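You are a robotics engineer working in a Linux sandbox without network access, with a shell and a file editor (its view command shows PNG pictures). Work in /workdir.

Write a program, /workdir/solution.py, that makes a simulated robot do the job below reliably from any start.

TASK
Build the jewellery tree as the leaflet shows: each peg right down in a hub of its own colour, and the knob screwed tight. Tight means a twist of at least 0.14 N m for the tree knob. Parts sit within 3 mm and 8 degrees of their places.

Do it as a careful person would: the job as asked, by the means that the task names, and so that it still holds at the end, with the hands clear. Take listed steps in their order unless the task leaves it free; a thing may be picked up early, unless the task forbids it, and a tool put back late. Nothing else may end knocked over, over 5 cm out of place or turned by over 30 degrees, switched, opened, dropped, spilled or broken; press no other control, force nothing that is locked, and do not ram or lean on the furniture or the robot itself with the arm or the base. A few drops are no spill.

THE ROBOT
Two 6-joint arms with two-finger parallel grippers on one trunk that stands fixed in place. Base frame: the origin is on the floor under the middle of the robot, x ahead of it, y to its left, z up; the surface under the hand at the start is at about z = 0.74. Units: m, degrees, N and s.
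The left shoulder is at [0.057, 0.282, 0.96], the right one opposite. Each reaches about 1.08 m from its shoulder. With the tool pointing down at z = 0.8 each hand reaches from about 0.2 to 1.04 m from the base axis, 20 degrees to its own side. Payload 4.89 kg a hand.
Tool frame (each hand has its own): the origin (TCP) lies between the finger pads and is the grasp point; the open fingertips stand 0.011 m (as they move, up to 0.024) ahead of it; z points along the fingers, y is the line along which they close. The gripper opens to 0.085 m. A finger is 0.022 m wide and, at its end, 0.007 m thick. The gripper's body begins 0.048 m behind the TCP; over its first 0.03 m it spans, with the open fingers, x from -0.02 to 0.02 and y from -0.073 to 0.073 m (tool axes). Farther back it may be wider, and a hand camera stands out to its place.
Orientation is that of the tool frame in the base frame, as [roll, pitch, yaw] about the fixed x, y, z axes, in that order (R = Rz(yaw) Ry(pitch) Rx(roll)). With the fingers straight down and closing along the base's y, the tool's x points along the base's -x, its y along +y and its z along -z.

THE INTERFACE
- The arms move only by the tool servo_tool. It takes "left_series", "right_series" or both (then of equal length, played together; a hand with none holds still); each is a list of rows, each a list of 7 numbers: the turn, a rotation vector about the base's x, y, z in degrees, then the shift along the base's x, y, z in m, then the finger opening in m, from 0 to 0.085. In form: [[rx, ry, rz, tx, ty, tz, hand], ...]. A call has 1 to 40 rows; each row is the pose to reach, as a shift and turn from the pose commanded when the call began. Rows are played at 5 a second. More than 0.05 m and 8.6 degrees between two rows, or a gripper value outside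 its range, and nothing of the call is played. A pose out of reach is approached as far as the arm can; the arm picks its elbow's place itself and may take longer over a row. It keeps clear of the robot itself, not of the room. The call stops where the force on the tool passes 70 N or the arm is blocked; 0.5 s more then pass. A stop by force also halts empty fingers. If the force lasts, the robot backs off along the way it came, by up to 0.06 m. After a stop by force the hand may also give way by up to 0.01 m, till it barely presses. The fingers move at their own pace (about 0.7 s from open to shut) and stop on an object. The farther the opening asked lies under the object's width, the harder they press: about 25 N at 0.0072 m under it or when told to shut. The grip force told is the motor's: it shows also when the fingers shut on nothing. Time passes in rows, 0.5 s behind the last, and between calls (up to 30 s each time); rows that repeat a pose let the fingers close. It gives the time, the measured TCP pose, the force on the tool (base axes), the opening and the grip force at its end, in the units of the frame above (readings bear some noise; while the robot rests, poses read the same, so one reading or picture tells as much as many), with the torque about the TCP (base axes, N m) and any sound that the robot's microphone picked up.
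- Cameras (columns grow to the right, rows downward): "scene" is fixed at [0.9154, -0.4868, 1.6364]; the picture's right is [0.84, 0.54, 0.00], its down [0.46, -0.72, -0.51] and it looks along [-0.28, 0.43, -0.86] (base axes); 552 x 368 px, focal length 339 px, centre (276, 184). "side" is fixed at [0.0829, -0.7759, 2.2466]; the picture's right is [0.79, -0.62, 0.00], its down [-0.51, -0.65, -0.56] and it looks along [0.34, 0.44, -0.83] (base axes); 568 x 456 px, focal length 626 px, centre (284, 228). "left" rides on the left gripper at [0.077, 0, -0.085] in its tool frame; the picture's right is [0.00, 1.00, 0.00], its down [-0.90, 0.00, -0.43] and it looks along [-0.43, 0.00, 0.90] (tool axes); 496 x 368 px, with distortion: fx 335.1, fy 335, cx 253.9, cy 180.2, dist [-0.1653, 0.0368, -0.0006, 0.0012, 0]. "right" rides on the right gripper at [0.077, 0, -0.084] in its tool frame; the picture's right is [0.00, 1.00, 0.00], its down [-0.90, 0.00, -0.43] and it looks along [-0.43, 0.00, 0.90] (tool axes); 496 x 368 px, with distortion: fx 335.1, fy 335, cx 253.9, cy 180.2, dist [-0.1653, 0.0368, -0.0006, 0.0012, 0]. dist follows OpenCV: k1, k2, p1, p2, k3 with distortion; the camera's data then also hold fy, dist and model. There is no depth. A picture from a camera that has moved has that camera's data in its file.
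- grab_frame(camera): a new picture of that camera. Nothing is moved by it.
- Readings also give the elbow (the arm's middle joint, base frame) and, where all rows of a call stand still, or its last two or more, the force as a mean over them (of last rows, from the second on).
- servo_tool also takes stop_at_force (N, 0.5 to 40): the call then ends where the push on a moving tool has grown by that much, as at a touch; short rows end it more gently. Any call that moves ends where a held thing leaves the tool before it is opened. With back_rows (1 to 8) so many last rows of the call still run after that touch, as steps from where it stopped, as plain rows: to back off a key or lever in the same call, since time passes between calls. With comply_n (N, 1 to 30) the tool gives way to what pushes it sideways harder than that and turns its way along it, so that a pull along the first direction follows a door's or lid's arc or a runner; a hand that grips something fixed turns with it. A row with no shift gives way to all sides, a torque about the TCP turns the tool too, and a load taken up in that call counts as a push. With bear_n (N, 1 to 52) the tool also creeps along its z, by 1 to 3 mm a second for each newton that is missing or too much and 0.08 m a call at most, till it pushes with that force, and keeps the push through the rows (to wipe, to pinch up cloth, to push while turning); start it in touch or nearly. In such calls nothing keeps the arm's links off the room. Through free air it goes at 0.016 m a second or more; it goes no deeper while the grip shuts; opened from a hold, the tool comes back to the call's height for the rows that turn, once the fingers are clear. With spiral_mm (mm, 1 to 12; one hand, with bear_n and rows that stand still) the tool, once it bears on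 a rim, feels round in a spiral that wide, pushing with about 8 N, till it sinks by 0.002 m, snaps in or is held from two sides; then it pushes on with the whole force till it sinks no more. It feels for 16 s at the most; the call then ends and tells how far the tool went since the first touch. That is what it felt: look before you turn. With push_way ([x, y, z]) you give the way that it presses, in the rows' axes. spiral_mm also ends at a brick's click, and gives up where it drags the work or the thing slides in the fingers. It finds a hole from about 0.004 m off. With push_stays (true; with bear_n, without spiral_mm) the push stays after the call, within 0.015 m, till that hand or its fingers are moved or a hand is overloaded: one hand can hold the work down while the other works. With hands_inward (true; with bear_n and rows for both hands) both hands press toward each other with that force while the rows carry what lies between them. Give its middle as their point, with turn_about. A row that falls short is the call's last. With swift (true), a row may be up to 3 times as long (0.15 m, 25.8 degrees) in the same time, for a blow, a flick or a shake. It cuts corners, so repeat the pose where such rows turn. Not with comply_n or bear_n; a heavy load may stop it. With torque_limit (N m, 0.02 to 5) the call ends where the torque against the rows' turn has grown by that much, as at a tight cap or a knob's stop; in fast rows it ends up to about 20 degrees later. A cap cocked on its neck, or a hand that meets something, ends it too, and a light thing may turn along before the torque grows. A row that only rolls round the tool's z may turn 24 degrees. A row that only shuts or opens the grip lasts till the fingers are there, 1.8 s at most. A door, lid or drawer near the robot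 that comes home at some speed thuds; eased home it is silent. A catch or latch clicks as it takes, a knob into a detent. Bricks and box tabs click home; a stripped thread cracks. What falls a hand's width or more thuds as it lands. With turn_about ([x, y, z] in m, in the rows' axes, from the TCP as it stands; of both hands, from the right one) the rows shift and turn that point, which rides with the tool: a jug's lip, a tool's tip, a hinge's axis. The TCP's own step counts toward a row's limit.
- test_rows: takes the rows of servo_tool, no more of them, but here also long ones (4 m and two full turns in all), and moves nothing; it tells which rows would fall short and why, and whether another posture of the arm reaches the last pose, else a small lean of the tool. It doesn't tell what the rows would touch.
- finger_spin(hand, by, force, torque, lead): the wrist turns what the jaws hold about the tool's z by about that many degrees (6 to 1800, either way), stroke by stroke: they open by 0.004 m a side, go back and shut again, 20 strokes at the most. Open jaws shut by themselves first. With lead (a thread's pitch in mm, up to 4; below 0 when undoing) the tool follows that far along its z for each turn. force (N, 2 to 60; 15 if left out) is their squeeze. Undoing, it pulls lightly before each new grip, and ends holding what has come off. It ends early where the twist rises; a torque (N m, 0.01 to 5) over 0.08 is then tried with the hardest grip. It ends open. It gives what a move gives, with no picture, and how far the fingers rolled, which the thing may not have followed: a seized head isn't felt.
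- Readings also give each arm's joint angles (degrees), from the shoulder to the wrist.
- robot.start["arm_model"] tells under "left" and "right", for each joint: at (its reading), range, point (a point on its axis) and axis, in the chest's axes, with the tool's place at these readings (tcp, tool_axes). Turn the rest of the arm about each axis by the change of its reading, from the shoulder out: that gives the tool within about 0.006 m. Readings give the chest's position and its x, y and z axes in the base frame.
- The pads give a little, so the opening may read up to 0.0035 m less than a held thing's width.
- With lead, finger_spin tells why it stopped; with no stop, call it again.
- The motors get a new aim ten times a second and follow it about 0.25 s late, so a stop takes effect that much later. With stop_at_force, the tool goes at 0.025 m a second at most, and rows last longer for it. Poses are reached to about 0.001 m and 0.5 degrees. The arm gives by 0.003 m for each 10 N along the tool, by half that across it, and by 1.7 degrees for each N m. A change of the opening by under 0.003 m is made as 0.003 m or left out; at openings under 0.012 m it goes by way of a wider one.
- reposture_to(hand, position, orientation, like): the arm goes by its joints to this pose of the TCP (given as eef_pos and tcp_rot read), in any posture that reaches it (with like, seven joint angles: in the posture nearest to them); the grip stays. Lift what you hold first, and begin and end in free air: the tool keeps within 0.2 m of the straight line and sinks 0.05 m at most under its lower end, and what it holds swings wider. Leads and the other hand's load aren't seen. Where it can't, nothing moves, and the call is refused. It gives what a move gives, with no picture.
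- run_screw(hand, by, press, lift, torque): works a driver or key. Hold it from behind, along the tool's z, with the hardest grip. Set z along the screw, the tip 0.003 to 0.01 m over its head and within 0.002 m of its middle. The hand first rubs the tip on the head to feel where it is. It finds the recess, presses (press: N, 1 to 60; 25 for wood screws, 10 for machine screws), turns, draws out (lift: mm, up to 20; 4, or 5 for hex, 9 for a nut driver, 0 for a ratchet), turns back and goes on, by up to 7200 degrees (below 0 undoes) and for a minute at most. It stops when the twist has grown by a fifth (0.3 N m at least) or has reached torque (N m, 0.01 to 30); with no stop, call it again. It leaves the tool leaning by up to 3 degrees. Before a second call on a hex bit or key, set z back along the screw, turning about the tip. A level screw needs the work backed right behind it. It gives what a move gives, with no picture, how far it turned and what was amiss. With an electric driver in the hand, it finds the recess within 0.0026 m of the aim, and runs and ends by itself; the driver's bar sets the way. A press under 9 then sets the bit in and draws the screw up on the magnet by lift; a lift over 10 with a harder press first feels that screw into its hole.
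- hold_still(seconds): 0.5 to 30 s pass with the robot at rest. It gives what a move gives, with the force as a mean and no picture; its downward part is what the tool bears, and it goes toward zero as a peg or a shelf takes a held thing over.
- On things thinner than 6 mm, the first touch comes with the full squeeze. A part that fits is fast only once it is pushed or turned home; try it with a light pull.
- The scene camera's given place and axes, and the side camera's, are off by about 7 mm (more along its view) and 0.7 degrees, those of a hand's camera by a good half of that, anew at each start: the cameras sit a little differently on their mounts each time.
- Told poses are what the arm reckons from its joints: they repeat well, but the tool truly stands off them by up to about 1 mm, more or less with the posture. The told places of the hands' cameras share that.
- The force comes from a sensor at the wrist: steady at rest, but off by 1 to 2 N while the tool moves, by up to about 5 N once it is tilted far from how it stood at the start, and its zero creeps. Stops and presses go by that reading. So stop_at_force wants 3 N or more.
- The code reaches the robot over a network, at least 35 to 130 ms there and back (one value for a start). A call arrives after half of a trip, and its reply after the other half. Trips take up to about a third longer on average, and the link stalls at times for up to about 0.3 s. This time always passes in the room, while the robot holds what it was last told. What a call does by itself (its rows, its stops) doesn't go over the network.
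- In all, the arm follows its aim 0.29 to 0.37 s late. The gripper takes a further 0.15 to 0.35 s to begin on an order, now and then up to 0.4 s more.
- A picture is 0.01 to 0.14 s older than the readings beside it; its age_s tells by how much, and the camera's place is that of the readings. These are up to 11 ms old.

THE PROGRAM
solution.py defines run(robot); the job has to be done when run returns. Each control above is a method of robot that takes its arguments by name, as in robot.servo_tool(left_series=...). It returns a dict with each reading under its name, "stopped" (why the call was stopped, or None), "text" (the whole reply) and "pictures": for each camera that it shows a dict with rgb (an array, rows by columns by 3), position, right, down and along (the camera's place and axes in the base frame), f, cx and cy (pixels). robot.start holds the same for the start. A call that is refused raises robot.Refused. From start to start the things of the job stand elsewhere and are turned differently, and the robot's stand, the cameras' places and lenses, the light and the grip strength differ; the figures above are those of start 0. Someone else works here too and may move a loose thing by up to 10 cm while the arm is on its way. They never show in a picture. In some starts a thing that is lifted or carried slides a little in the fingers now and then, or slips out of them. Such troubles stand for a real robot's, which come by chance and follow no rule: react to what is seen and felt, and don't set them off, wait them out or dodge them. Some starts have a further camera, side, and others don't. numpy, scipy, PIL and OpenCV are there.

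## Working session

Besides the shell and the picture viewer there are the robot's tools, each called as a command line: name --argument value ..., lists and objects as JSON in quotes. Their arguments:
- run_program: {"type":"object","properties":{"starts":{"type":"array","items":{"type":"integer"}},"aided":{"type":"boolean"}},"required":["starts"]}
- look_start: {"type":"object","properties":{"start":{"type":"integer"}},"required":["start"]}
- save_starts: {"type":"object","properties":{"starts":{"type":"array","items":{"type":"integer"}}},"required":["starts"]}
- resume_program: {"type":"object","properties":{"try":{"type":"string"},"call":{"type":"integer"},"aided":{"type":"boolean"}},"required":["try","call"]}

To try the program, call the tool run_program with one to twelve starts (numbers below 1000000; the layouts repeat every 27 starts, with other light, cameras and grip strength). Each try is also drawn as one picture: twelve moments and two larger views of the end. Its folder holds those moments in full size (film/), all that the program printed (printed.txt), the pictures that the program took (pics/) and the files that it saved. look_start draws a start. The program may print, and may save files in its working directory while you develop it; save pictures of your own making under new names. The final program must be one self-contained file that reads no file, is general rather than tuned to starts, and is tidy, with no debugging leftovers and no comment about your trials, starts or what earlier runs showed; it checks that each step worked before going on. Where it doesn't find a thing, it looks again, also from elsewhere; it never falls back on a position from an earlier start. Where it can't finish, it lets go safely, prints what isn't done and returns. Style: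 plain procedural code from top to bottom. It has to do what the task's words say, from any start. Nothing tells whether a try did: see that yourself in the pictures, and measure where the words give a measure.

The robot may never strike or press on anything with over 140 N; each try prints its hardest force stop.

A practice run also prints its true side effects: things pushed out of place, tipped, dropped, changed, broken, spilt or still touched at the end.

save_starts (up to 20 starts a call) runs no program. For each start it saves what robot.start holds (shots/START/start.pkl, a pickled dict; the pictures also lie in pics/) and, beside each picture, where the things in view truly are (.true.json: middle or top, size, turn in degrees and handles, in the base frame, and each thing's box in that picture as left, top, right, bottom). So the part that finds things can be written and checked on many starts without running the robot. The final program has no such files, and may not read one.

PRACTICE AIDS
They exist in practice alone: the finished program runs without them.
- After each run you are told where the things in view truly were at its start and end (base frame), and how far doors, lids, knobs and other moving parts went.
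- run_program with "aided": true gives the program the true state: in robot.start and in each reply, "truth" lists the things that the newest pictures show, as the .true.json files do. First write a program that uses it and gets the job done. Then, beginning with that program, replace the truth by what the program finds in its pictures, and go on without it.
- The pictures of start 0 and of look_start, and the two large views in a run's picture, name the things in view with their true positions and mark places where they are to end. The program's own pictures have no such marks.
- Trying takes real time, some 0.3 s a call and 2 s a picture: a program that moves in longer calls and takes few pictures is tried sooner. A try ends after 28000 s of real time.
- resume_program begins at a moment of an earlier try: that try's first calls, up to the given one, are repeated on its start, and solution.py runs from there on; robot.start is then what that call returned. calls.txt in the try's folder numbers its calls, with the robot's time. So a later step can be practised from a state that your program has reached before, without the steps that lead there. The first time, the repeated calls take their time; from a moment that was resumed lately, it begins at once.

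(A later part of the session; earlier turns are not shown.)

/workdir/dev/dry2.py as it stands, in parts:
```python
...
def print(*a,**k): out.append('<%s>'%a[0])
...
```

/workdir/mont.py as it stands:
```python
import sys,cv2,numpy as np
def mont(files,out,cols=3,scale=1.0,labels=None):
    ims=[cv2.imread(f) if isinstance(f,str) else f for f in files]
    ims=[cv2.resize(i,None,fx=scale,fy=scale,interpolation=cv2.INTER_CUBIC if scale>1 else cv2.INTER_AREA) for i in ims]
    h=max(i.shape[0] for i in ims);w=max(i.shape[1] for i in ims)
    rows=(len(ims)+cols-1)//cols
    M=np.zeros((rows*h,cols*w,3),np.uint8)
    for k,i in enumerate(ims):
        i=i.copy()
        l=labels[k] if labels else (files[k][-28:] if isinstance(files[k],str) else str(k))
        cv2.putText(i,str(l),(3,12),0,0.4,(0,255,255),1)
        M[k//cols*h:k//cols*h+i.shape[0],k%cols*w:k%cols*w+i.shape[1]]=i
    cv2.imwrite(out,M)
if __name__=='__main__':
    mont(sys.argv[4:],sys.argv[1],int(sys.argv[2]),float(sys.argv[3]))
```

run_program --starts '[117,118,119,120,121,122,123,124,125,141]'

```text
start 117: the program ran to its end; ended at 1415 s after 646 calls; force stops 0; side effects: none; picture: runs/034_start117/film.png
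truly, at the start (base frame, m): marble tree foot middle [0.79, 0.096, 0.874], turned -106.0 degrees; ring dish middle [0.626, 0.093, 0.752], turned -131.0 degrees; brass spacer middle [0.943, -0.067, 0.758], turned -78.0 degrees; teal tree peg middle [0.615, 0.411, 0.759], turned -90.0 degrees; teal tree peg middle [0.615, 0.367, 0.759], turned -90.0 degrees; teal tree peg middle [0.615, 0.327, 0.759], turned -90.0 degrees; teal tree peg middle [0.615, 0.283, 0.759], turned -90.0 degrees; teal tree hub middle [0.868, -0.042, 0.757], turned -52.0 degrees; brass spacer middle [0.703, -0.034, 0.758], turned -118.0 degrees; pink tree peg middle [0.79, 0.451, 0.759], turned -104.0 degrees; pink tree peg middle [0.78, 0.41, 0.759], turned -104.0 degrees; pink tree peg middle [0.769, 0.367, 0.759], turned -104.0 degrees; pink tree peg middle [0.759, 0.327, 0.759], turned -104.0 degrees; pink tree hub middle [0.731, -0.183, 0.757], turned -77.0 degrees; brass spacer middle [0.838, 0.221, 0.758], turned 155.0 degrees; yellow tree peg middle [0.624, -0.072, 0.759], turned -94.0 degrees
truly, at the end (base frame, m): marble tree foot middle [0.645, 0.095, 0.874], turned -108.0 degrees; ring dish middle [0.645, 0.095, 0.774], turned -150.0 degrees; brass spacer middle [0.646, 0.095, 0.874], turned -94.0 degrees; teal tree peg middle [0.618, 0.145, 0.867], turned 13.0 degrees; teal tree peg middle [0.595, 0.067, 0.867], turned 122.0 degrees; teal tree peg middle [0.673, 0.045, 0.867], turned -162.0 degrees; teal tree peg middle [0.695, 0.122, 0.867], turned -49.0 degrees; teal tree hub middle [0.645, 0.095, 0.839], turned -106.0 degrees; brass spacer middle [0.645, 0.094, 0.944], turned -152.0 degrees; pink tree peg middle [0.598, 0.109, 0.931], turned 65.0 degrees; pink tree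 peg middle [0.631, 0.047, 0.931], turned 155.0 degrees; pink tree peg middle [0.659, 0.142, 0.931], turned -9.0 degrees; pink tree peg middle [0.692, 0.08, 0.931], turned -123.0 degrees; pink tree hub middle [0.645, 0.095, 0.909], turned -107.0 degrees; brass spacer middle [0.645, 0.095, 0.804], turned 138.0 degrees; yellow tree peg middle [0.608, 0.075, 0.994], turned 126.0 degrees
The tree is built.

start 118: the program ran to its end; ended at 1397 s after 632 calls; force stops 0; side effects: none; picture: runs/034_start118/film.png
truly, at the start (base frame, m): marble tree foot middle [0.612, -0.035, 0.874], turned 23.0 degrees; ring dish middle [0.572, 0.135, 0.752], turned -116.0 degrees; brass spacer middle [0.902, -0.047, 0.758], turned -45.0 degrees; teal tree peg middle [0.536, 0.396, 0.759], turned -57.0 degrees; teal tree peg middle [0.561, 0.359, 0.759], turned -57.0 degrees; teal tree peg middle [0.583, 0.326, 0.759], turned -57.0 degrees; teal tree peg middle [0.607, 0.289, 0.759], turned -57.0 degrees; teal tree hub middle [0.858, -0.13, 0.757], turned -37.0 degrees; brass spacer middle [0.969, -0.064, 0.758], turned 130.0 degrees; pink tree peg middle [0.776, 0.336, 0.759], turned -74.0 degrees; pink tree peg middle [0.788, 0.296, 0.759], turned -74.0 degrees; pink tree peg middle [0.8, 0.253, 0.759], turned -74.0 degrees; pink tree peg middle [0.812, 0.213, 0.759], turned -74.0 degrees; pink tree hub middle [0.755, -0.128, 0.757], turned -10.0 degrees; brass spacer middle [0.795, -0.284, 0.758], turned -91.0 degrees; yellow tree peg middle [0.564, -0.216, 0.759], turned -60.0 degrees
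truly, at the end (base frame, m): marble tree foot middle [0.612, -0.034, 0.874], turned 23.0 degrees; ring dish middle [0.611, -0.034, 0.774], turned -90.0 degrees; brass spacer middle [0.611, -0.035, 0.944], turned 24.0 degrees; teal tree peg middle [0.664, -0.055, 0.867], turned -163.0 degrees; teal tree peg middle [0.59, -0.087, 0.867], turned 177.0 degrees; teal tree peg middle [0.558, -0.013, 0.867], turned 34.0 degrees; teal tree peg middle [0.632, 0.019, 0.867], turned -32.0 degrees; teal tree hub middle [0.611, -0.034, 0.839], turned -67.0 degrees; brass spacer middle [0.612, -0.035, 0.874], turned 122.0 degrees; pink tree peg middle [0.631, -0.08, 0.931], turned -177.0 degrees; pink tree peg middle [0.592, 0.012, 0.931], turned 9.0 degrees; pink tree peg middle [0.657, -0.015, 0.931], turned -58.0 degrees; pink tree peg middle [0.565, -0.054, 0.93], turned 122.0 degrees; pink tree hub middle [0.611, -0.034, 0.909], turned 23.0 degrees; brass spacer middle [0.612, -0.035, 0.804], turned -67.0 degrees; yellow tree peg middle [0.573, -0.019, 0.994], turned 74.0 degrees
The tree is built.

start 119: the program ran to its end; ended at 1369 s after 645 calls; force stops 0; side effects: none; picture: runs/034_start119/film.png
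truly, at the start (base frame, m): marble tree foot middle [0.744, 0.083, 0.874], turned -74.0 degrees; ring dish middle [0.583, 0.095, 0.752], turned 77.0 degrees; brass spacer middle [0.889, 0.068, 0.758], turned 155.0 degrees; teal tree peg middle [0.649, 0.464, 0.759], turned -98.0 degrees; teal tree peg middle [0.642, 0.42, 0.759], turned -98.0 degrees; teal tree peg middle [0.636, 0.381, 0.759], turned -98.0 degrees; teal tree peg middle [0.63, 0.337, 0.759], turned -98.0 degrees; teal tree hub middle [0.892, -0.012, 0.757], turned -18.0 degrees; brass spacer middle [0.52, -0.01, 0.758], turned -162.0 degrees; pink tree peg middle [0.814, 0.489, 0.759], turned -101.0 degrees; pink tree peg middle [0.806, 0.448, 0.759], turned -101.0 degrees; pink tree peg middle [0.797, 0.405, 0.759], turned -101.0 degrees; pink tree peg middle [0.789, 0.364, 0.759], turned -101.0 degrees; pink tree hub middle [0.711, -0.126, 0.757], turned 97.0 degrees; brass spacer middle [0.597, -0.272, 0.758], turned 49.0 degrees; yellow tree peg middle [0.6, -0.072, 0.759], turned -96.0 degrees
truly, at the end (base frame, m): marble tree foot middle [0.644, 0.083, 0.874], turned -74.0 degrees; ring dish middle [0.645, 0.083, 0.774], turned 180.0 degrees; brass spacer middle [0.644, 0.082, 0.944], turned -146.0 degrees; teal tree peg middle [0.617, 0.033, 0.867], turned 132.0 degrees; teal tree peg middle [0.694, 0.055, 0.867], turned -120.0 degrees; teal tree peg middle [0.594, 0.11, 0.867], turned 43.0 degrees; teal tree peg middle [0.671, 0.133, 0.867], turned -29.0 degrees; teal tree hub middle [0.644, 0.083, 0.839], turned -74.0 degrees; brass spacer middle [0.644, 0.083, 0.804], turned -56.0 degrees; pink tree peg middle [0.657, 0.035, 0.931], turned -173.0 degrees; pink tree peg middle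 [0.596, 0.069, 0.931], turned 96.0 degrees; pink tree peg middle [0.63, 0.13, 0.931], turned 27.0 degrees; pink tree peg middle [0.692, 0.096, 0.931], turned -54.0 degrees; pink tree hub middle [0.644, 0.083, 0.909], turned 16.0 degrees; brass spacer middle [0.643, 0.083, 0.874], turned -29.0 degrees; yellow tree peg middle [0.623, 0.046, 0.994], turned 158.0 degrees
The tree is built.

start 120: the program ran to its end; ended at 1352 s after 657 calls; force stops 0; side effects: none; picture: runs/034_start120/film.png
truly, at the start (base frame, m): marble tree foot middle [0.851, 0.066, 0.874], turned 89.0 degrees; ring dish middle [0.697, 0.049, 0.752], turned 64.0 degrees; brass spacer middle [0.587, -0.022, 0.758], turned 74.0 degrees; teal tree peg middle [0.679, 0.448, 0.759], turned -127.0 degrees; teal tree peg middle [0.653, 0.412, 0.759], turned -127.0 degrees; teal tree peg middle [0.629, 0.381, 0.759], turned -127.0 degrees; teal tree peg middle [0.602, 0.345, 0.759], turned -127.0 degrees; teal tree hub middle [0.74, -0.084, 0.757], turned -6.0 degrees; brass spacer middle [0.808, -0.251, 0.758], turned 55.0 degrees; pink tree peg middle [0.833, 0.423, 0.759], turned -108.0 degrees; pink tree peg middle [0.82, 0.383, 0.759], turned -108.0 degrees; pink tree peg middle [0.806, 0.341, 0.759], turned -108.0 degrees; pink tree peg middle [0.792, 0.301, 0.759], turned -108.0 degrees; pink tree hub middle [0.853, -0.178, 0.757], turned 109.0 degrees; brass spacer middle [0.607, -0.088, 0.758], turned -13.0 degrees; yellow tree peg middle [0.664, -0.176, 0.759], turned -73.0 degrees
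truly, at the end (base frame, m): marble tree foot middle [0.703, 0.02, 0.874], turned 91.0 degrees; ring dish middle [0.702, 0.02, 0.774], turned 67.0 degrees; brass spacer middle [0.703, 0.02, 0.804], turned 74.0 degrees; teal tree peg middle [0.742, 0.062, 0.867], turned -71.0 degrees; teal tree peg middle [0.661, 0.06, 0.867], turned 39.0 degrees; teal tree peg middle [0.663, -0.021, 0.867], turned 144.0 degrees; teal tree peg middle [0.744, -0.019, 0.867], turned -141.0 degrees; teal tree hub middle [0.703, 0.02, 0.839], turned 91.0 degrees; brass spacer middle [0.703, 0.02, 0.944], turned 10.0 degrees; pink tree peg middle [0.752, 0.021, 0.931], turned -99.0 degrees; pink tree peg middle [0.653, 0.02, 0.931], turned 82.0 degrees; pink tree peg middle [0.703, -0.029, 0.931], turned -170.0 degrees; pink tree peg middle [0.702, 0.07, 0.931], turned 11.0 degrees; pink tree hub middle [0.703, 0.021, 0.909], turned 1.0 degrees; brass spacer middle [0.702, 0.021, 0.874], turned -11.0 degrees; yellow tree peg middle [0.732, 0.051, 0.994], turned -27.0 degrees
The tree is built.

start 121: the program ran to its end; ended at 1478 s after 696 calls; force stops 0; side effects: none; picture: runs/034_start121/film.png
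truly, at the start (base frame, m): marble tree foot middle [0.856, -0.094, 0.874], turned -110.0 degrees; ring dish middle [0.678, 0.003, 0.752], turned 51.0 degrees; brass spacer middle [0.825, -0.384, 0.758], turned 126.0 degrees; teal tree peg middle [0.663, 0.303, 0.759], turned -67.0 degrees; teal tree peg middle [0.681, 0.262, 0.759], turned -67.0 degrees; teal tree peg middle [0.697, 0.226, 0.759], turned -67.0 degrees; teal tree peg middle [0.714, 0.185, 0.759], turned -67.0 degrees; teal tree hub middle [0.801, -0.23, 0.757], turned 93.0 degrees; brass spacer middle [1.003, -0.258, 0.758], turned 172.0 degrees; pink tree peg middle [0.861, 0.212, 0.759], turned -64.0 degrees; pink tree peg middle [0.88, 0.174, 0.759], turned -64.0 degrees; pink tree peg middle [0.899, 0.134, 0.759], turned -64.0 degrees; pink tree peg middle [0.918, 0.097, 0.759], turned -64.0 degrees; pink tree hub middle [0.903, -0.325, 0.757], turned -1.0 degrees; brass spacer middle [0.973, -0.202, 0.758], turned -66.0 degrees; yellow tree peg middle [0.642, -0.342, 0.759], turned -72.0 degrees
truly, at the end (base frame, m): marble tree foot middle [0.701, -0.018, 0.874], turned -108.0 degrees; ring dish middle [0.702, -0.018, 0.774], turned 33.0 degrees; brass spacer middle [0.701, -0.018, 0.804], turned 124.0 degrees; teal tree peg middle [0.726, -0.069, 0.867], turned -152.0 degrees; teal tree peg middle [0.753, 0.007, 0.867], turned -77.0 degrees; teal tree peg middle [0.65, -0.043, 0.867], turned 123.0 degrees; teal tree peg middle [0.676, 0.033, 0.867], turned 18.0 degrees; teal tree hub middle [0.701, -0.018, 0.839], turned 71.0 degrees; brass spacer middle [0.701, -0.019, 0.944], turned 161.0 degrees; pink tree peg middle [0.654, -0.002, 0.931], turned 77.0 degrees; pink tree peg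 middle [0.717, 0.028, 0.931], turned -51.0 degrees; pink tree peg middle [0.748, -0.035, 0.931], turned -118.0 degrees; pink tree peg middle [0.685, -0.065, 0.931], turned -118.0 degrees; pink tree hub middle [0.701, -0.019, 0.909], turned -19.0 degrees; brass spacer middle [0.701, -0.018, 0.874], turned -88.0 degrees; yellow tree peg middle [0.738, 0.0, 0.994], turned -36.0 degrees
The pink peg caught; lining it up again.
The yellow hub caught; lining it up again.
The tree is built.

start 122: the program ran to its end; ended at 1630 s after 731 calls; force stops 0; side effects: none; picture: runs/034_start122/film.png
truly, at the start (base frame, m): marble tree foot middle [0.836, -0.042, 0.874], turned 98.0 degrees; ring dish middle [0.681, 0.066, 0.752], turned -6.0 degrees; brass spacer middle [0.579, -0.003, 0.758], turned 131.0 degrees; teal tree peg middle [0.695, 0.288, 0.759], turned -128.0 degrees; teal tree peg middle [0.668, 0.253, 0.759], turned -128.0 degrees; teal tree peg middle [0.643, 0.222, 0.759], turned -128.0 degrees; teal tree peg middle [0.616, 0.187, 0.759], turned -128.0 degrees; teal tree hub middle [0.681, -0.147, 0.757], turned -52.0 degrees; brass spacer middle [0.67, -0.025, 0.758], turned -17.0 degrees; pink tree peg middle [0.864, 0.314, 0.759], turned -99.0 degrees; pink tree peg middle [0.857, 0.273, 0.759], turned -99.0 degrees; pink tree peg middle [0.85, 0.229, 0.759], turned -99.0 degrees; pink tree peg middle [0.843, 0.188, 0.759], turned -99.0 degrees; pink tree hub middle [0.809, -0.205, 0.757], turned 82.0 degrees; brass spacer middle [0.949, -0.089, 0.758], turned -162.0 degrees; yellow tree peg middle [0.642, -0.268, 0.759], turned -86.0 degrees
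truly, at the end (base frame, m): marble tree foot middle [0.621, 0.063, 0.874], turned 97.0 degrees; ring dish middle [0.621, 0.063, 0.774], turned 3.0 degrees; brass spacer middle [0.621, 0.063, 0.804], turned 140.0 degrees; teal tree peg middle [0.576, 0.098, 0.867], turned 25.0 degrees; teal tree peg middle [0.656, 0.108, 0.867], turned -43.0 degrees; teal tree peg middle [0.586, 0.018, 0.867], turned 130.0 degrees; teal tree peg middle [0.666, 0.028, 0.867], turned -141.0 degrees; teal tree hub middle [0.621, 0.063, 0.839], turned -83.0 degrees; brass spacer middle [0.621, 0.063, 0.944], turned -99.0 degrees; pink tree peg middle [0.614, 0.112, 0.931], turned -35.0 degrees; pink tree peg middle [0.628, 0.014, 0.931], turned -129.0 degrees; pink tree peg middle [0.572, 0.057, 0.931], turned 178.0 degrees; pink tree peg middle [0.67, 0.069, 0.931], turned 30.0 degrees; pink tree hub middle [0.621, 0.063, 0.909], turned 98.0 degrees; brass spacer middle [0.622, 0.063, 0.874], turned -154.0 degrees; yellow tree peg middle [0.647, 0.096, 0.994], turned -20.0 degrees
No good grip on the teal hub; looking again.
The tree is built.

start 123: the program ran to its end; ended at 1405 s after 662 calls; force stops 0; side effects: none; picture: runs/034_start123/film.png
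truly, at the start (base frame, m): marble tree foot middle [0.542, 0.051, 0.874], turned -100.0 degrees; ring dish middle [0.463, 0.218, 0.752], turned 176.0 degrees; brass spacer middle [0.673, 0.291, 0.758], turned 118.0 degrees; teal tree peg middle [0.522, 0.447, 0.759], turned -99.0 degrees; teal tree peg middle [0.515, 0.404, 0.759], turned -99.0 degrees; teal tree peg middle [0.509, 0.364, 0.759], turned -99.0 degrees; teal tree peg middle [0.503, 0.321, 0.759], turned -99.0 degrees; teal tree hub middle [0.615, -0.143, 0.757], turned -94.0 degrees; brass spacer middle [0.805, 0.123, 0.758], turned -105.0 degrees; pink tree peg middle [0.762, 0.482, 0.759], turned -103.0 degrees; pink tree peg middle [0.753, 0.441, 0.759], turned -103.0 degrees; pink tree peg middle [0.743, 0.398, 0.759], turned -103.0 degrees; pink tree peg middle [0.733, 0.357, 0.759], turned -103.0 degrees; pink tree hub middle [0.73, -0.129, 0.757], turned 99.0 degrees; brass spacer middle [0.773, -0.216, 0.758], turned -102.0 degrees; yellow tree peg middle [0.492, -0.176, 0.759], turned -67.0 degrees
truly, at the end (base frame, m): marble tree foot middle [0.542, 0.051, 0.874], turned -100.0 degrees; ring dish middle [0.542, 0.051, 0.774], turned -134.0 degrees; brass spacer middle [0.542, 0.051, 0.944], turned 4.0 degrees; teal tree peg middle [0.51, 0.098, 0.867], turned 15.0 degrees; teal tree peg middle [0.574, 0.003, 0.867], turned -149.0 degrees; teal tree peg middle [0.494, 0.019, 0.867], turned 140.0 degrees; teal tree peg middle [0.59, 0.082, 0.867], turned -23.0 degrees; teal tree hub middle [0.542, 0.051, 0.839], turned -12.0 degrees; brass spacer middle [0.542, 0.051, 0.874], turned -174.0 degrees; pink tree peg middle [0.532, 0.003, 0.931], turned 159.0 degrees; pink tree peg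 middle [0.552, 0.1, 0.931], turned -18.0 degrees; pink tree peg middle [0.494, 0.061, 0.931], turned 97.0 degrees; pink tree peg middle [0.591, 0.041, 0.931], turned -71.0 degrees; pink tree hub middle [0.542, 0.051, 0.909], turned 168.0 degrees; brass spacer middle [0.542, 0.051, 0.804], turned -26.0 degrees; yellow tree peg middle [0.565, 0.016, 0.994], turned -137.0 degrees
The pink peg caught; lining it up again.
The pink peg caught; lining it up again.
The tree is built.

start 124: the program ran to its end; ended at 1574 s after 714 calls; force stops 0; side effects: none; picture: runs/034_start124/film.png
truly, at the start (base frame, m): marble tree foot middle [0.638, -0.04, 0.874], turned -98.0 degrees; ring dish middle [0.653, 0.466, 0.752], turned -177.0 degrees; brass spacer middle [0.873, -0.292, 0.758], turned -153.0 degrees; teal tree peg middle [0.677, 0.294, 0.759], turned -115.0 degrees; teal tree peg middle [0.659, 0.253, 0.759], turned -115.0 degrees; teal tree peg middle [0.642, 0.217, 0.759], turned -115.0 degrees; teal tree peg middle [0.623, 0.177, 0.759], turned -115.0 degrees; teal tree hub middle [0.763, -0.198, 0.757], turned 175.0 degrees; brass spacer middle [0.757, 0.0, 0.758], turned 44.0 degrees; pink tree peg middle [0.92, 0.376, 0.759], turned -109.0 degrees; pink tree peg middle [0.906, 0.336, 0.759], turned -109.0 degrees; pink tree peg middle [0.892, 0.294, 0.759], turned -109.0 degrees; pink tree peg middle [0.879, 0.254, 0.759], turned -109.0 degrees; pink tree hub middle [0.852, -0.184, 0.757], turned 84.0 degrees; brass spacer middle [0.756, -0.096, 0.758], turned -153.0 degrees; yellow tree peg middle [0.591, -0.207, 0.759], turned -77.0 degrees
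truly, at the end (base frame, m): marble tree foot middle [0.638, -0.041, 0.874], turned -98.0 degrees; ring dish middle [0.638, -0.04, 0.774], turned 44.0 degrees; brass spacer middle [0.638, -0.041, 0.804], turned -71.0 degrees; teal tree peg middle [0.684, -0.006, 0.867], turned -71.0 degrees; teal tree peg middle [0.603, 0.005, 0.867], turned 34.0 degrees; teal tree peg middle [0.593, -0.075, 0.867], turned 141.0 degrees; teal tree peg middle [0.673, -0.086, 0.867], turned -158.0 degrees; teal tree hub middle [0.638, -0.041, 0.839], turned -98.0 degrees; brass spacer middle [0.639, -0.041, 0.944], turned 37.0 degrees; pink tree peg middle [0.631, -0.09, 0.931], turned -159.0 degrees; pink tree peg middle [0.645, 0.008, 0.931], turned -67.0 degrees; pink tree peg middle [0.687, -0.048, 0.931], turned -127.0 degrees; pink tree peg middle [0.589, -0.035, 0.931], turned 108.0 degrees; pink tree hub middle [0.638, -0.041, 0.909], turned 82.0 degrees; brass spacer middle [0.637, -0.042, 0.874], turned -143.0 degrees; yellow tree peg middle [0.671, -0.016, 0.994], turned -27.0 degrees
Mishap: the dish slipped out of the left hand.
Mishap: the dish slipped out of the left hand.
The tree is built.

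start 125: the program ran to its end; ended at 853 s after 385 calls; force stops 0; side effects: none; picture: runs/034_start125/film.png
truly, at the start (base frame, m): marble tree foot middle [0.684, 0.049, 0.874], turned -24.0 degrees; ring dish middle [0.602, 0.228, 0.752], turned 9.0 degrees; brass spacer middle [0.657, -0.363, 0.758], turned -110.0 degrees; teal tree peg middle [0.623, 0.5, 0.759], turned -105.0 degrees; teal tree peg middle [0.612, 0.457, 0.759], turned -105.0 degrees; teal tree peg middle [0.601, 0.418, 0.759], turned -105.0 degrees; teal tree peg middle [0.59, 0.376, 0.759], turned -105.0 degrees; teal tree hub middle [0.95, -0.012, 0.757], turned 122.0 degrees; brass spacer middle [0.866, 0.145, 0.758], turned -78.0 degrees; pink tree peg middle [0.848, 0.419, 0.759], turned -69.0 degrees; pink tree peg middle [0.863, 0.379, 0.759], turned -69.0 degrees; pink tree peg middle [0.879, 0.338, 0.759], turned -69.0 degrees; pink tree peg middle [0.894, 0.299, 0.759], turned -69.0 degrees; pink tree hub middle [0.858, -0.171, 0.757], turned 122.0 degrees; brass spacer middle [0.72, 0.189, 0.758], turned 106.0 degrees; yellow tree peg middle [0.736, -0.179, 0.759], turned -105.0 degrees
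truly, at the end (base frame, m): marble tree foot middle [0.684, 0.049, 0.874], turned -24.0 degrees; ring dish middle [0.684, 0.049, 0.774], turned -14.0 degrees; brass spacer middle [0.657, -0.363, 0.758], turned -110.0 degrees; teal tree peg middle [0.631, 0.028, 0.867], turned 89.0 degrees; teal tree peg middle [0.613, 0.462, 0.759], turned -105.0 degrees; teal tree peg middle [0.663, 0.102, 0.867], turned 3.0 degrees; teal tree peg middle [0.705, -0.004, 0.868], turned -139.0 degrees; teal tree hub middle [0.684, 0.049, 0.839], turned 66.0 degrees; brass spacer middle [0.866, 0.145, 0.758], turned -78.0 degrees; pink tree peg middle [0.848, 0.419, 0.759], turned -69.0 degrees; pink tree peg middle [0.863, 0.379, 0.759], turned -69.0 degrees; pink tree peg middle [0.879, 0.338, 0.759], turned -69.0 degrees; pink tree peg middle [0.894, 0.299, 0.759], turned -69.0 degrees; pink tree hub middle [0.858, -0.171, 0.757], turned 122.0 degrees; brass spacer middle [0.684, 0.048, 0.804], turned 83.0 degrees; yellow tree peg middle [0.736, -0.179, 0.759], turned -105.0 degrees
Mishap: no teal peg can be taken.
Mishap: no teal peg can be taken.
Mishap: no teal peg can be taken.
Mishap: no teal peg can be taken.
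Mishap: no teal peg can be taken.
Mishap: no teal peg can be taken.
Mishap: no teal peg can be taken.
Mishap: no teal peg can be taken.
Stopped: too many mishaps in one step. Not done: teal peg, spacer, pink hub, pink peg, pink peg, pink peg, pink peg, spacer, yellow hub, yellow peg, yellow peg, yellow peg, yellow peg, knob.

start 141: the program ran to its end; ended at 3706 s after 1821 calls; force stops 0; side effects: none; picture: runs/034_start141/film.png
truly, at the start (base frame, m): marble tree foot middle [0.719, -0.024, 0.874], turned 88.0 degrees; ring dish middle [0.569, 0.038, 0.752], turned 110.0 degrees; brass spacer middle [0.765, -0.167, 0.758], turned -94.0 degrees; teal tree peg middle [0.575, 0.413, 0.759], turned -62.0 degrees; teal tree peg middle [0.596, 0.373, 0.759], turned -62.0 degrees; teal tree peg middle [0.614, 0.338, 0.759], turned -62.0 degrees; teal tree peg middle [0.634, 0.299, 0.759], turned -62.0 degrees; teal tree hub middle [0.66, -0.202, 0.757], turned -135.0 degrees; brass spacer middle [0.761, 0.127, 0.758], turned 33.0 degrees; pink tree peg middle [0.764, 0.395, 0.759], turned -92.0 degrees; pink tree peg middle [0.763, 0.353, 0.759], turned -92.0 degrees; pink tree peg middle [0.761, 0.309, 0.759], turned -92.0 degrees; pink tree peg middle [0.76, 0.267, 0.759], turned -92.0 degrees; pink tree hub middle [0.851, -0.236, 0.757], turned -101.0 degrees; brass spacer middle [0.533, -0.084, 0.758], turned -5.0 degrees; yellow tree peg middle [0.635, -0.304, 0.759], turned -86.0 degrees
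truly, at the end (base frame, m): marble tree foot middle [0.728, -0.041, 0.874], turned 94.0 degrees; ring dish middle [0.728, -0.041, 0.774], turned 24.0 degrees; brass spacer middle [0.727, -0.042, 0.944], turned -70.0 degrees; teal tree peg middle [0.772, -0.079, 0.866], turned -111.0 degrees; teal tree peg middle [0.69, -0.085, 0.867], turned 158.0 degrees; teal tree peg middle [0.684, -0.004, 0.867], turned 18.0 degrees; teal tree peg middle [0.765, 0.004, 0.865], turned -54.0 degrees; teal tree hub middle [0.728, -0.041, 0.839], turned -85.0 degrees; brass spacer middle [0.728, -0.042, 0.804], turned -48.0 degrees; pink tree peg middle [0.777, -0.037, 0.93], turned -94.0 degrees; pink tree peg middle [0.732, -0.091, 0.931], turned -168.0 degrees; pink tree peg middle [0.678, -0.046, 0.931], turned 115.0 degrees; pink tree peg middle [0.723, 0.008, 0.93], turned 25.0 degrees; pink tree hub middle [0.727, -0.041, 0.909], turned -85.0 degrees; brass spacer middle [0.728, -0.041, 0.874], turned -85.0 degrees; yellow tree peg middle [0.755, -0.01, 0.994], turned -32.0 degrees
The spacer is not where it was; looking for it.
A yellow peg stands 7 mm proud; pushing it home.
A yellow peg stands 7 mm proud; pushing it home.
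A yellow peg stands 7 mm proud; pushing it home.
Mishap: a yellow peg is not right down.
A yellow peg stands 6 mm proud; pushing it home.
A yellow peg stands 6 mm proud; pushing it home.
A yellow peg stands 6 mm proud; pushing it home.
Mishap: a yellow peg is not right down.
A yellow peg stands 6 mm proud; pushing it home.
A yellow peg stands 6 mm proud; pushing it home.
A yellow peg stands 5 mm proud; pushing it home.
Mishap: a yellow peg is not right down.
A yellow peg stands 4 mm proud; pushing it home.
A yellow peg stands 4 mm proud; pushing it home.
A yellow peg stands 4 mm proud; pushing it home.
Mishap: a yellow peg is not right down.
A yellow peg stands 4 mm proud; pushing it home.
A yellow peg stands 4 mm proud; pushing it home.
A yellow peg stands 4 mm proud; pushing it home.
Mishap: a yellow peg is not right down.
A yellow peg stands 3 mm proud; pushing it home.
A yellow peg stands 3 mm proud; pushing it home.
A yellow peg stands 3 mm proud; pushing it home.
Mishap: a yellow peg is not right down.
A yellow peg stands 3 mm proud; pushing it home.
A yellow peg stands 2 mm proud; pushing it home.
A yellow peg stands 2 mm proud; pushing it home.
Mishap: a yellow peg is not right down.
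Mishap: the knob is not to be seen on the rod.
The knob is not where it was; looking for it.
The knob is not where it was; looking for it.
Mishap: no knob can be taken.
The knob is not where it was; looking for it.
The knob is not where it was; looking for it.
Mishap: the knob is not to be seen on the rod.
Mishap: no knob can be taken.
Mishap: no knob can be taken.
Mishap: no knob can be taken.
Mishap: no knob can be taken.
Mishap: no knob can be taken.
Stopped: too many mishaps in one step. Not done: knob.
```

View /workdir/runs/034_start141/film.png

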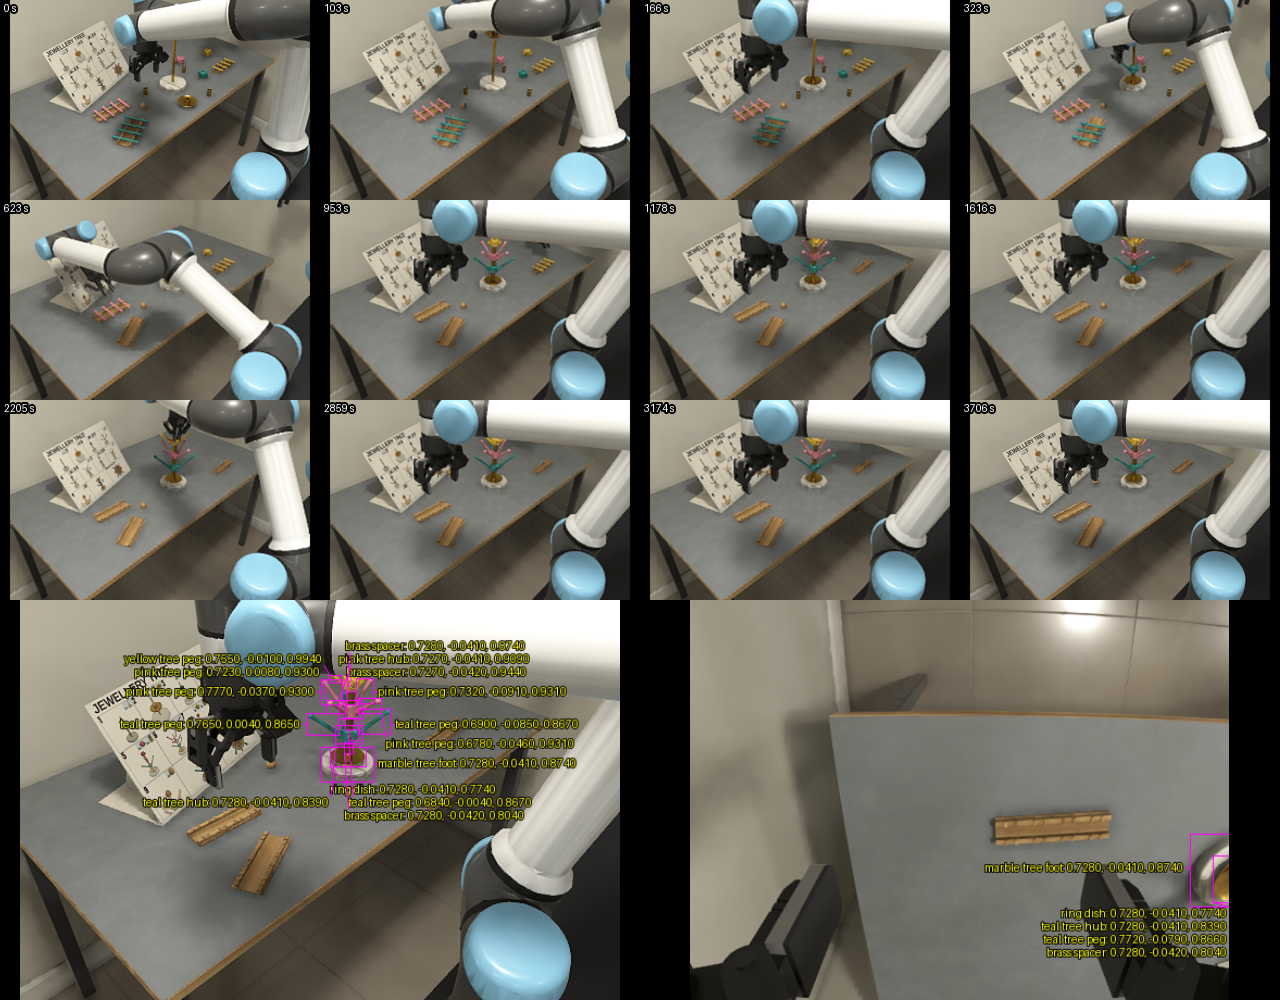

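```bash
cd /workdir; ls runs/034_start141 runs/034_start141/pics | head -30; ls runs/034_start141/pics | wc -l; head -5 runs/034_start141/calls.txt | cut -c1-200; grep -n "grab_frame" runs/034_start125/calls.txt | sed -n 30,60p | cut -c1-100
```

```text
runs/034_start141:
calls.txt
film
film.png
pics
printed.txt
solution.py

runs/034_start141/pics:
000_left.json
000_left.png
000_right.json
000_right.png
000_scene.json
000_scene.png
000_side.json
000_side.png
006_left.json
006_left.png
008_left.json
008_left.png
011_left.json
011_left.png
013_left.json
013_left.png
016_left.json
016_left.png
020_right.json
020_right.png
022_right.json
732
1 1.5 s servo_tool
2 2.9 s servo_tool
3 5.6 s servo_tool
4 7.2 s servo_tool
5 7.2 s grab_frame
198:198 427.7 s grab_frame
200:200 430.1 s grab_frame
202:202 432.2 s grab_frame
204:204 435.6 s grab_frame
206:206 441.1 s grab_frame
209:209 446.7 s grab_frame
211:211 449.1 s grab_frame
213:213 451.3 s grab_frame
215:215 454.7 s grab_frame
217:217 460.1 s grab_frame
219:219 464.6 s grab_frame
222:222 474.0 s grab_frame
225:225 488.5 s grab_frame
227:227 490.9 s grab_frame
229:229 493.1 s grab_frame
231:231 496.4 s grab_frame
233:233 501.9 s grab_frame
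236:236 507.5 s grab_frame
238:238 509.9 s grab_frame
240:240 512.0 s grab_frame
242:242 515.4 s grab_frame
244:244 520.8 s grab_frame
246:246 525.3 s grab_frame
249:249 534.8 s grab_frame
252:252 549.4 s grab_frame
254:254 551.8 s grab_frame
256:256 554.0 s grab_frame
258:258 557.4 s grab_frame
260:260 562.8 s grab_frame
263:263 568.4 s grab_frame
265:265 570.8 s grab_frame
```

```bash
cd /workdir && awk '$2>1040 && $2<1330' runs/034_start141/calls.txt | awk '{printf "%s:%s%s ", $1,int($2),($4=="grab_frame"?"G":($4=="servo_tool"?"":$4))}'; echo; grep -n finger_spin runs/034_start141/calls.txt | head -30; cat runs/034_start141/pics/006_left.json | head -c 600; ls runs/034_start141/pics | sed -n '150,260p' | grep png | tr '\n' ' '
```

```text
553:1040 554:1042 555:1043 556:1044 557:1046 558:1047 559:1048 560:1050 561:1051 562:1052 563:1054 564:1055 565:1056 566:1058 567:1059 568:1060 569:1061 570:1063 571:1064 572:1066 573:1073 574:1078 575:1079 576:1079G 577:1081 578:1083 579:1084 580:1085 581:1087 582:1093 583:1093G 584:1095 585:1095G 586:1097 587:1098 588:1099 589:1100 590:1102 591:1103 592:1104 593:1106 594:1107 595:1108 596:1110 597:1111 598:1112 599:1113 600:1115 601:1116 602:1117 603:1119 604:1120 605:1121 606:1123 607:1124 608:1125 609:1127 610:1129 611:1131 612:1138 613:1138G 614:1139 615:1141 616:1143 617:1145 618:1149 619:1149G 620:1151 621:1151G 622:1153 623:1154 624:1155 625:1156 626:1158 627:1159 628:1160 629:1162 630:1163 631:1164 632:1166 633:1167 634:1168 635:1170 636:1171 637:1172 638:1174 639:1175 640:1176 641:1178 642:1179 643:1180 644:1181 645:1183 646:1184 647:1186 648:1188 649:1189 650:1189G 651:1196 652:1200 653:1200G 654:1207 655:1208 656:1210 657:1212 658:1213 659:1215 660:1216 661:1217 662:1219 663:1220 664:1221 665:1223 666:1224 667:1225 668:1227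 669:1228 670:1229 671:1231 672:1232 673:1234 674:1238 675:1238G 676:1244 677:1249 678:1249G 679:1255 680:1257 681:1258 682:1260 683:1262 684:1263 685:1264 686:1266 687:1267 688:1268 689:1270 690:1271 691:1272 692:1274 693:1275 694:1276 695:1278 696:1279 697:1280 698:1283 699:1286 700:1286G 701:1292 702:1297 703:1297G 704:1304 705:1305 706:1307 707:1309 708:1310 709:1312 710:1313 711:1314 712:1316 713:1317 714:1318 715:1320 716:1321 717:1322 718:1324 719:1325 720:1326 721:1327 722:1329 
1412:1412 2777.7 s finger_spin
1413:1413 2779.9 s finger_spin
1414:1414 2782.1 s finger_spin
1415:1415 2784.3 s finger_spin
1416:1416 2786.5 s finger_spin
1417:1417 2788.8 s finger_spin
1418:1418 2791.0 s finger_spin
1419:1419 2793.2 s finger_spin
1420:1420 2795.4 s finger_spin
1421:1421 2797.6 s finger_spin
1422:1422 2799.9 s finger_spin
1423:1423 2802.2 s finger_spin
1424:1424 2804.4 s finger_spin
1425:1425 2806.7 s finger_spin
1426:1426 2808.9 s finger_spin
1427:1427 2811.1 s finger_spin
1428:1428 2813.3 s finger_spin
1429:1429 2815.5 s finger_spin
1430:1430 2817.7 s finger_spin
1431:1431 2819.9 s finger_spin
1432:1432 2822.1 s finger_spin
1652:1652 3341.1 s finger_spin
1653:1653 3343.3 s finger_spin
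1654:1654 3345.5 s finger_spin
1655:1655 3347.7 s finger_spin
1656:1656 3349.9 s finger_spin
1657:1657 3352.1 s finger_spin
1658:1658 3354.4 s finger_spin
1659:1659 3356.6 s finger_spin
1660:1660 3358.8 s finger_spin
{"position": [0.5794, 0.3802, 1.1861], "right": [0.0018, 1.0, -0.0], "down": [0.983, -0.0018, 0.1836], "along": [0.1836, -0.0003, -0.983], "f": 335.1, "cx": 253.9, "cy": 180.2, "fy": 335.0, "dist": [-0.1653, 0.0368, -0.0006, 0.0012, 0], "model": "radial", "age_s": 0.03}1237_right.png 1239_right.png 1241_right.png 1243_right.png 1245_right.png 1248_right.png 1251_right.png 1254_right.png 1257_right.png 1280_left.png 1283_left.png 1306_left.png 1309_left.png 1333_left.png 1335_left.png 1337_left.png 1339_left.png 1342_left.png 1345_right.png 1347_right.png 1349_right.png 1351_right.png 1353_right.png 1356_right.png 1359_right.png 135_right.png 1362_right.png 1365_right.png 1386_left.png 1389_left.png 1413_left.png 1416_left.png 141_right.png 1437_left.png 1439_left.png 1441_left.png 1443_left.png 1445_left.png 1448_right.png 144_right.png 1450_right.png 1452_right.png 1454_right.png 1456_right.png 1459_right.png 1462_right.png 1465_right.png 1469_right.png 1472_left.png 1478_left.png 1480_left.png 1508_left.png 1510_left.png 1512_left.png 1514_left.png 1516_left.png 
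```

```bash
cd /workdir && python - <<'E'
import glob,cv2,re,numpy as np
from mont import mont
fs=sorted(glob.glob('runs/034_start141/pics/*.png'),key=lambda f:int(f.split('/')[-1].split('_')[0]))
ids=[int(f.split('/')[-1].split('_')[0]) for f in fs]
print([i for i in ids if 520<i<800])
sel=[f for f,i in zip(fs,ids) if 545<i<745][:12]
ims=[]
for f in sel:
    im=cv2.imread(f); cv2.putText(im,f.split('/')[-1],(5,20),0,0.6,(0,0,255),2); ims.append(im)
while len(ims)%3: ims.append(ims[0]*0)
cv2.imwrite('tmp/a.png',np.vstack([np.hstack(ims[k:k+3]) for k in range(0,len(ims),3)]))
E
```

```text
[527, 533, 535, 552, 559, 561, 588, 598, 600, 630, 637, 639, 668, 674, 676, 706, 709, 731, 735, 757, 760, 787, 789, 791, 793, 795, 798]
```

View /workdir/tmp/a.png

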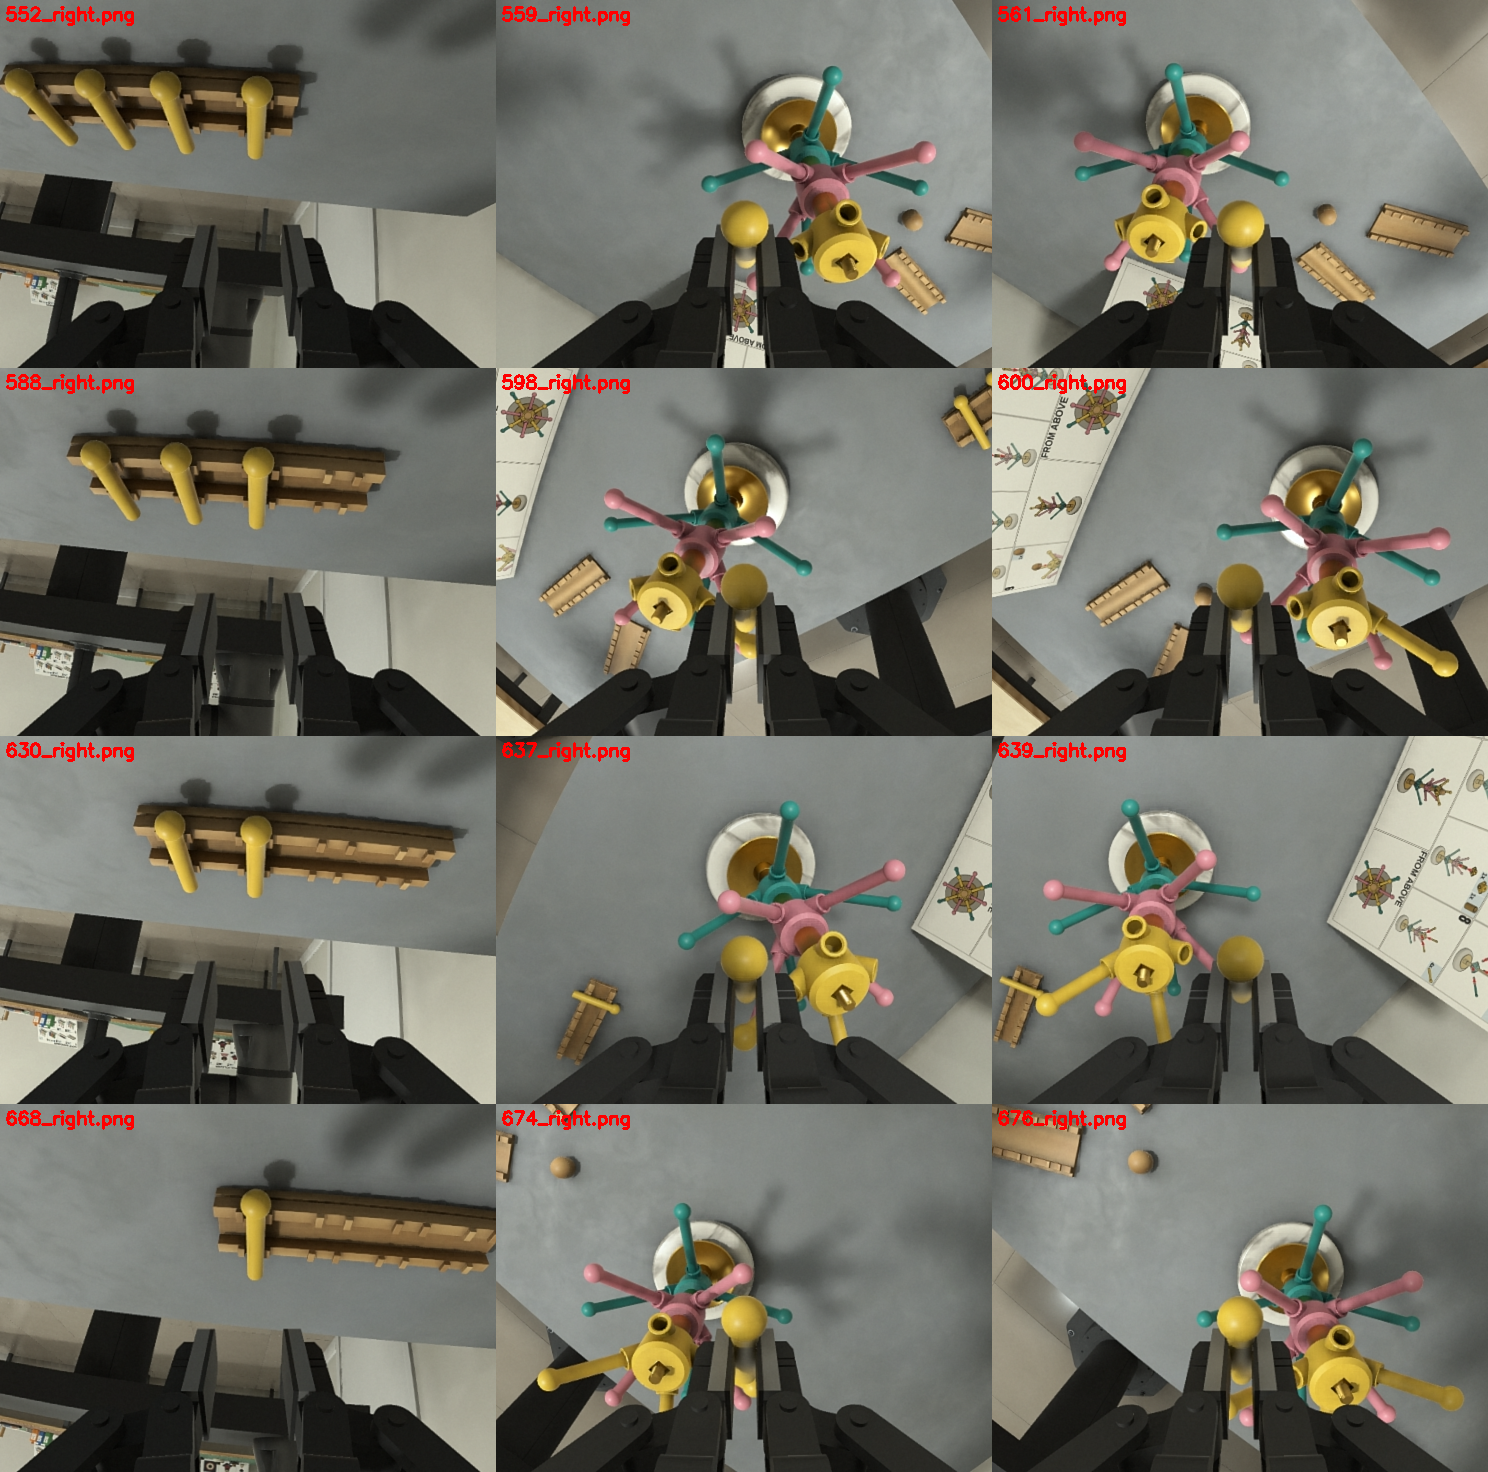

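```bash
cd /workdir && cat > dev/pics.py <<'E'
import glob,cv2,sys,numpy as np
run=sys.argv[1]; want=[int(a) for a in sys.argv[2:]]
ims=[]
for i in want:
    f=glob.glob(f'runs/{run}/pics/{i:03d}_*.png')[0]
    im=cv2.imread(f); cv2.putText(im,f.split('/')[-1],(5,20),0,0.6,(0,0,255),2); ims.append(im)
while len(ims)%3: ims.append(ims[0]*0)
cv2.imwrite('tmp/a.png',np.vstack([np.hstack(ims[k:k+3]) for k in range(0,len(ims),3)]))
E
ls runs/034_start141/pics | grep png | cut -d_ -f1 | sort -n | awk '$1>1400' | tr '\n' ' '; python dev/pics.py 034_start141 706 709 731 1465 1469 1472 1478 1480 1508
```

```text
1413 1416 1437 1439 1441 1443 1445 1448 1450 1452 1454 1456 1459 1462 1465 1469 1472 1478 1480 1508 1510 1512 1514 1516 1518 1520 1523 1525 1528 1530 1532 1535 1538 1541 1543 1545 1547 1549 1551 1554 1556 1558 1560 1562 1565 1568 1571 1573 1575 1577 1579 1581 1584 1586 1588 1590 1593 1596 1599 1602 1604 1606 1608 1610 1612 1615 1617 1619 1621 1623 1626 1629 1633 1636 1638 1640 1642 1644 1647 1649 1651 1653 1655 1658 1662 1666 1679 1681 1683 1685 1687 1689 1692 1694 1696 1698 1700 1703 1706 1709 1715 1717 1719 1721 1753 1755 1759 1761 1763 1765 1767 1770 1772 1774 1776 1778 1781 1784 1787 1789 1791 1793 1795 1798 1800 1802 1804 1806 1809 1813 1816 1818 1820 1822 1824 1827 1829 1831 1833 1835 1838 1841 1844 1846 1848 1850 1852 1855 1857 1859 1861 1863 1866 1869 1872 1874 1876 1878 1880 1883 1885 1887 1889 1891 1894 1897 
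```

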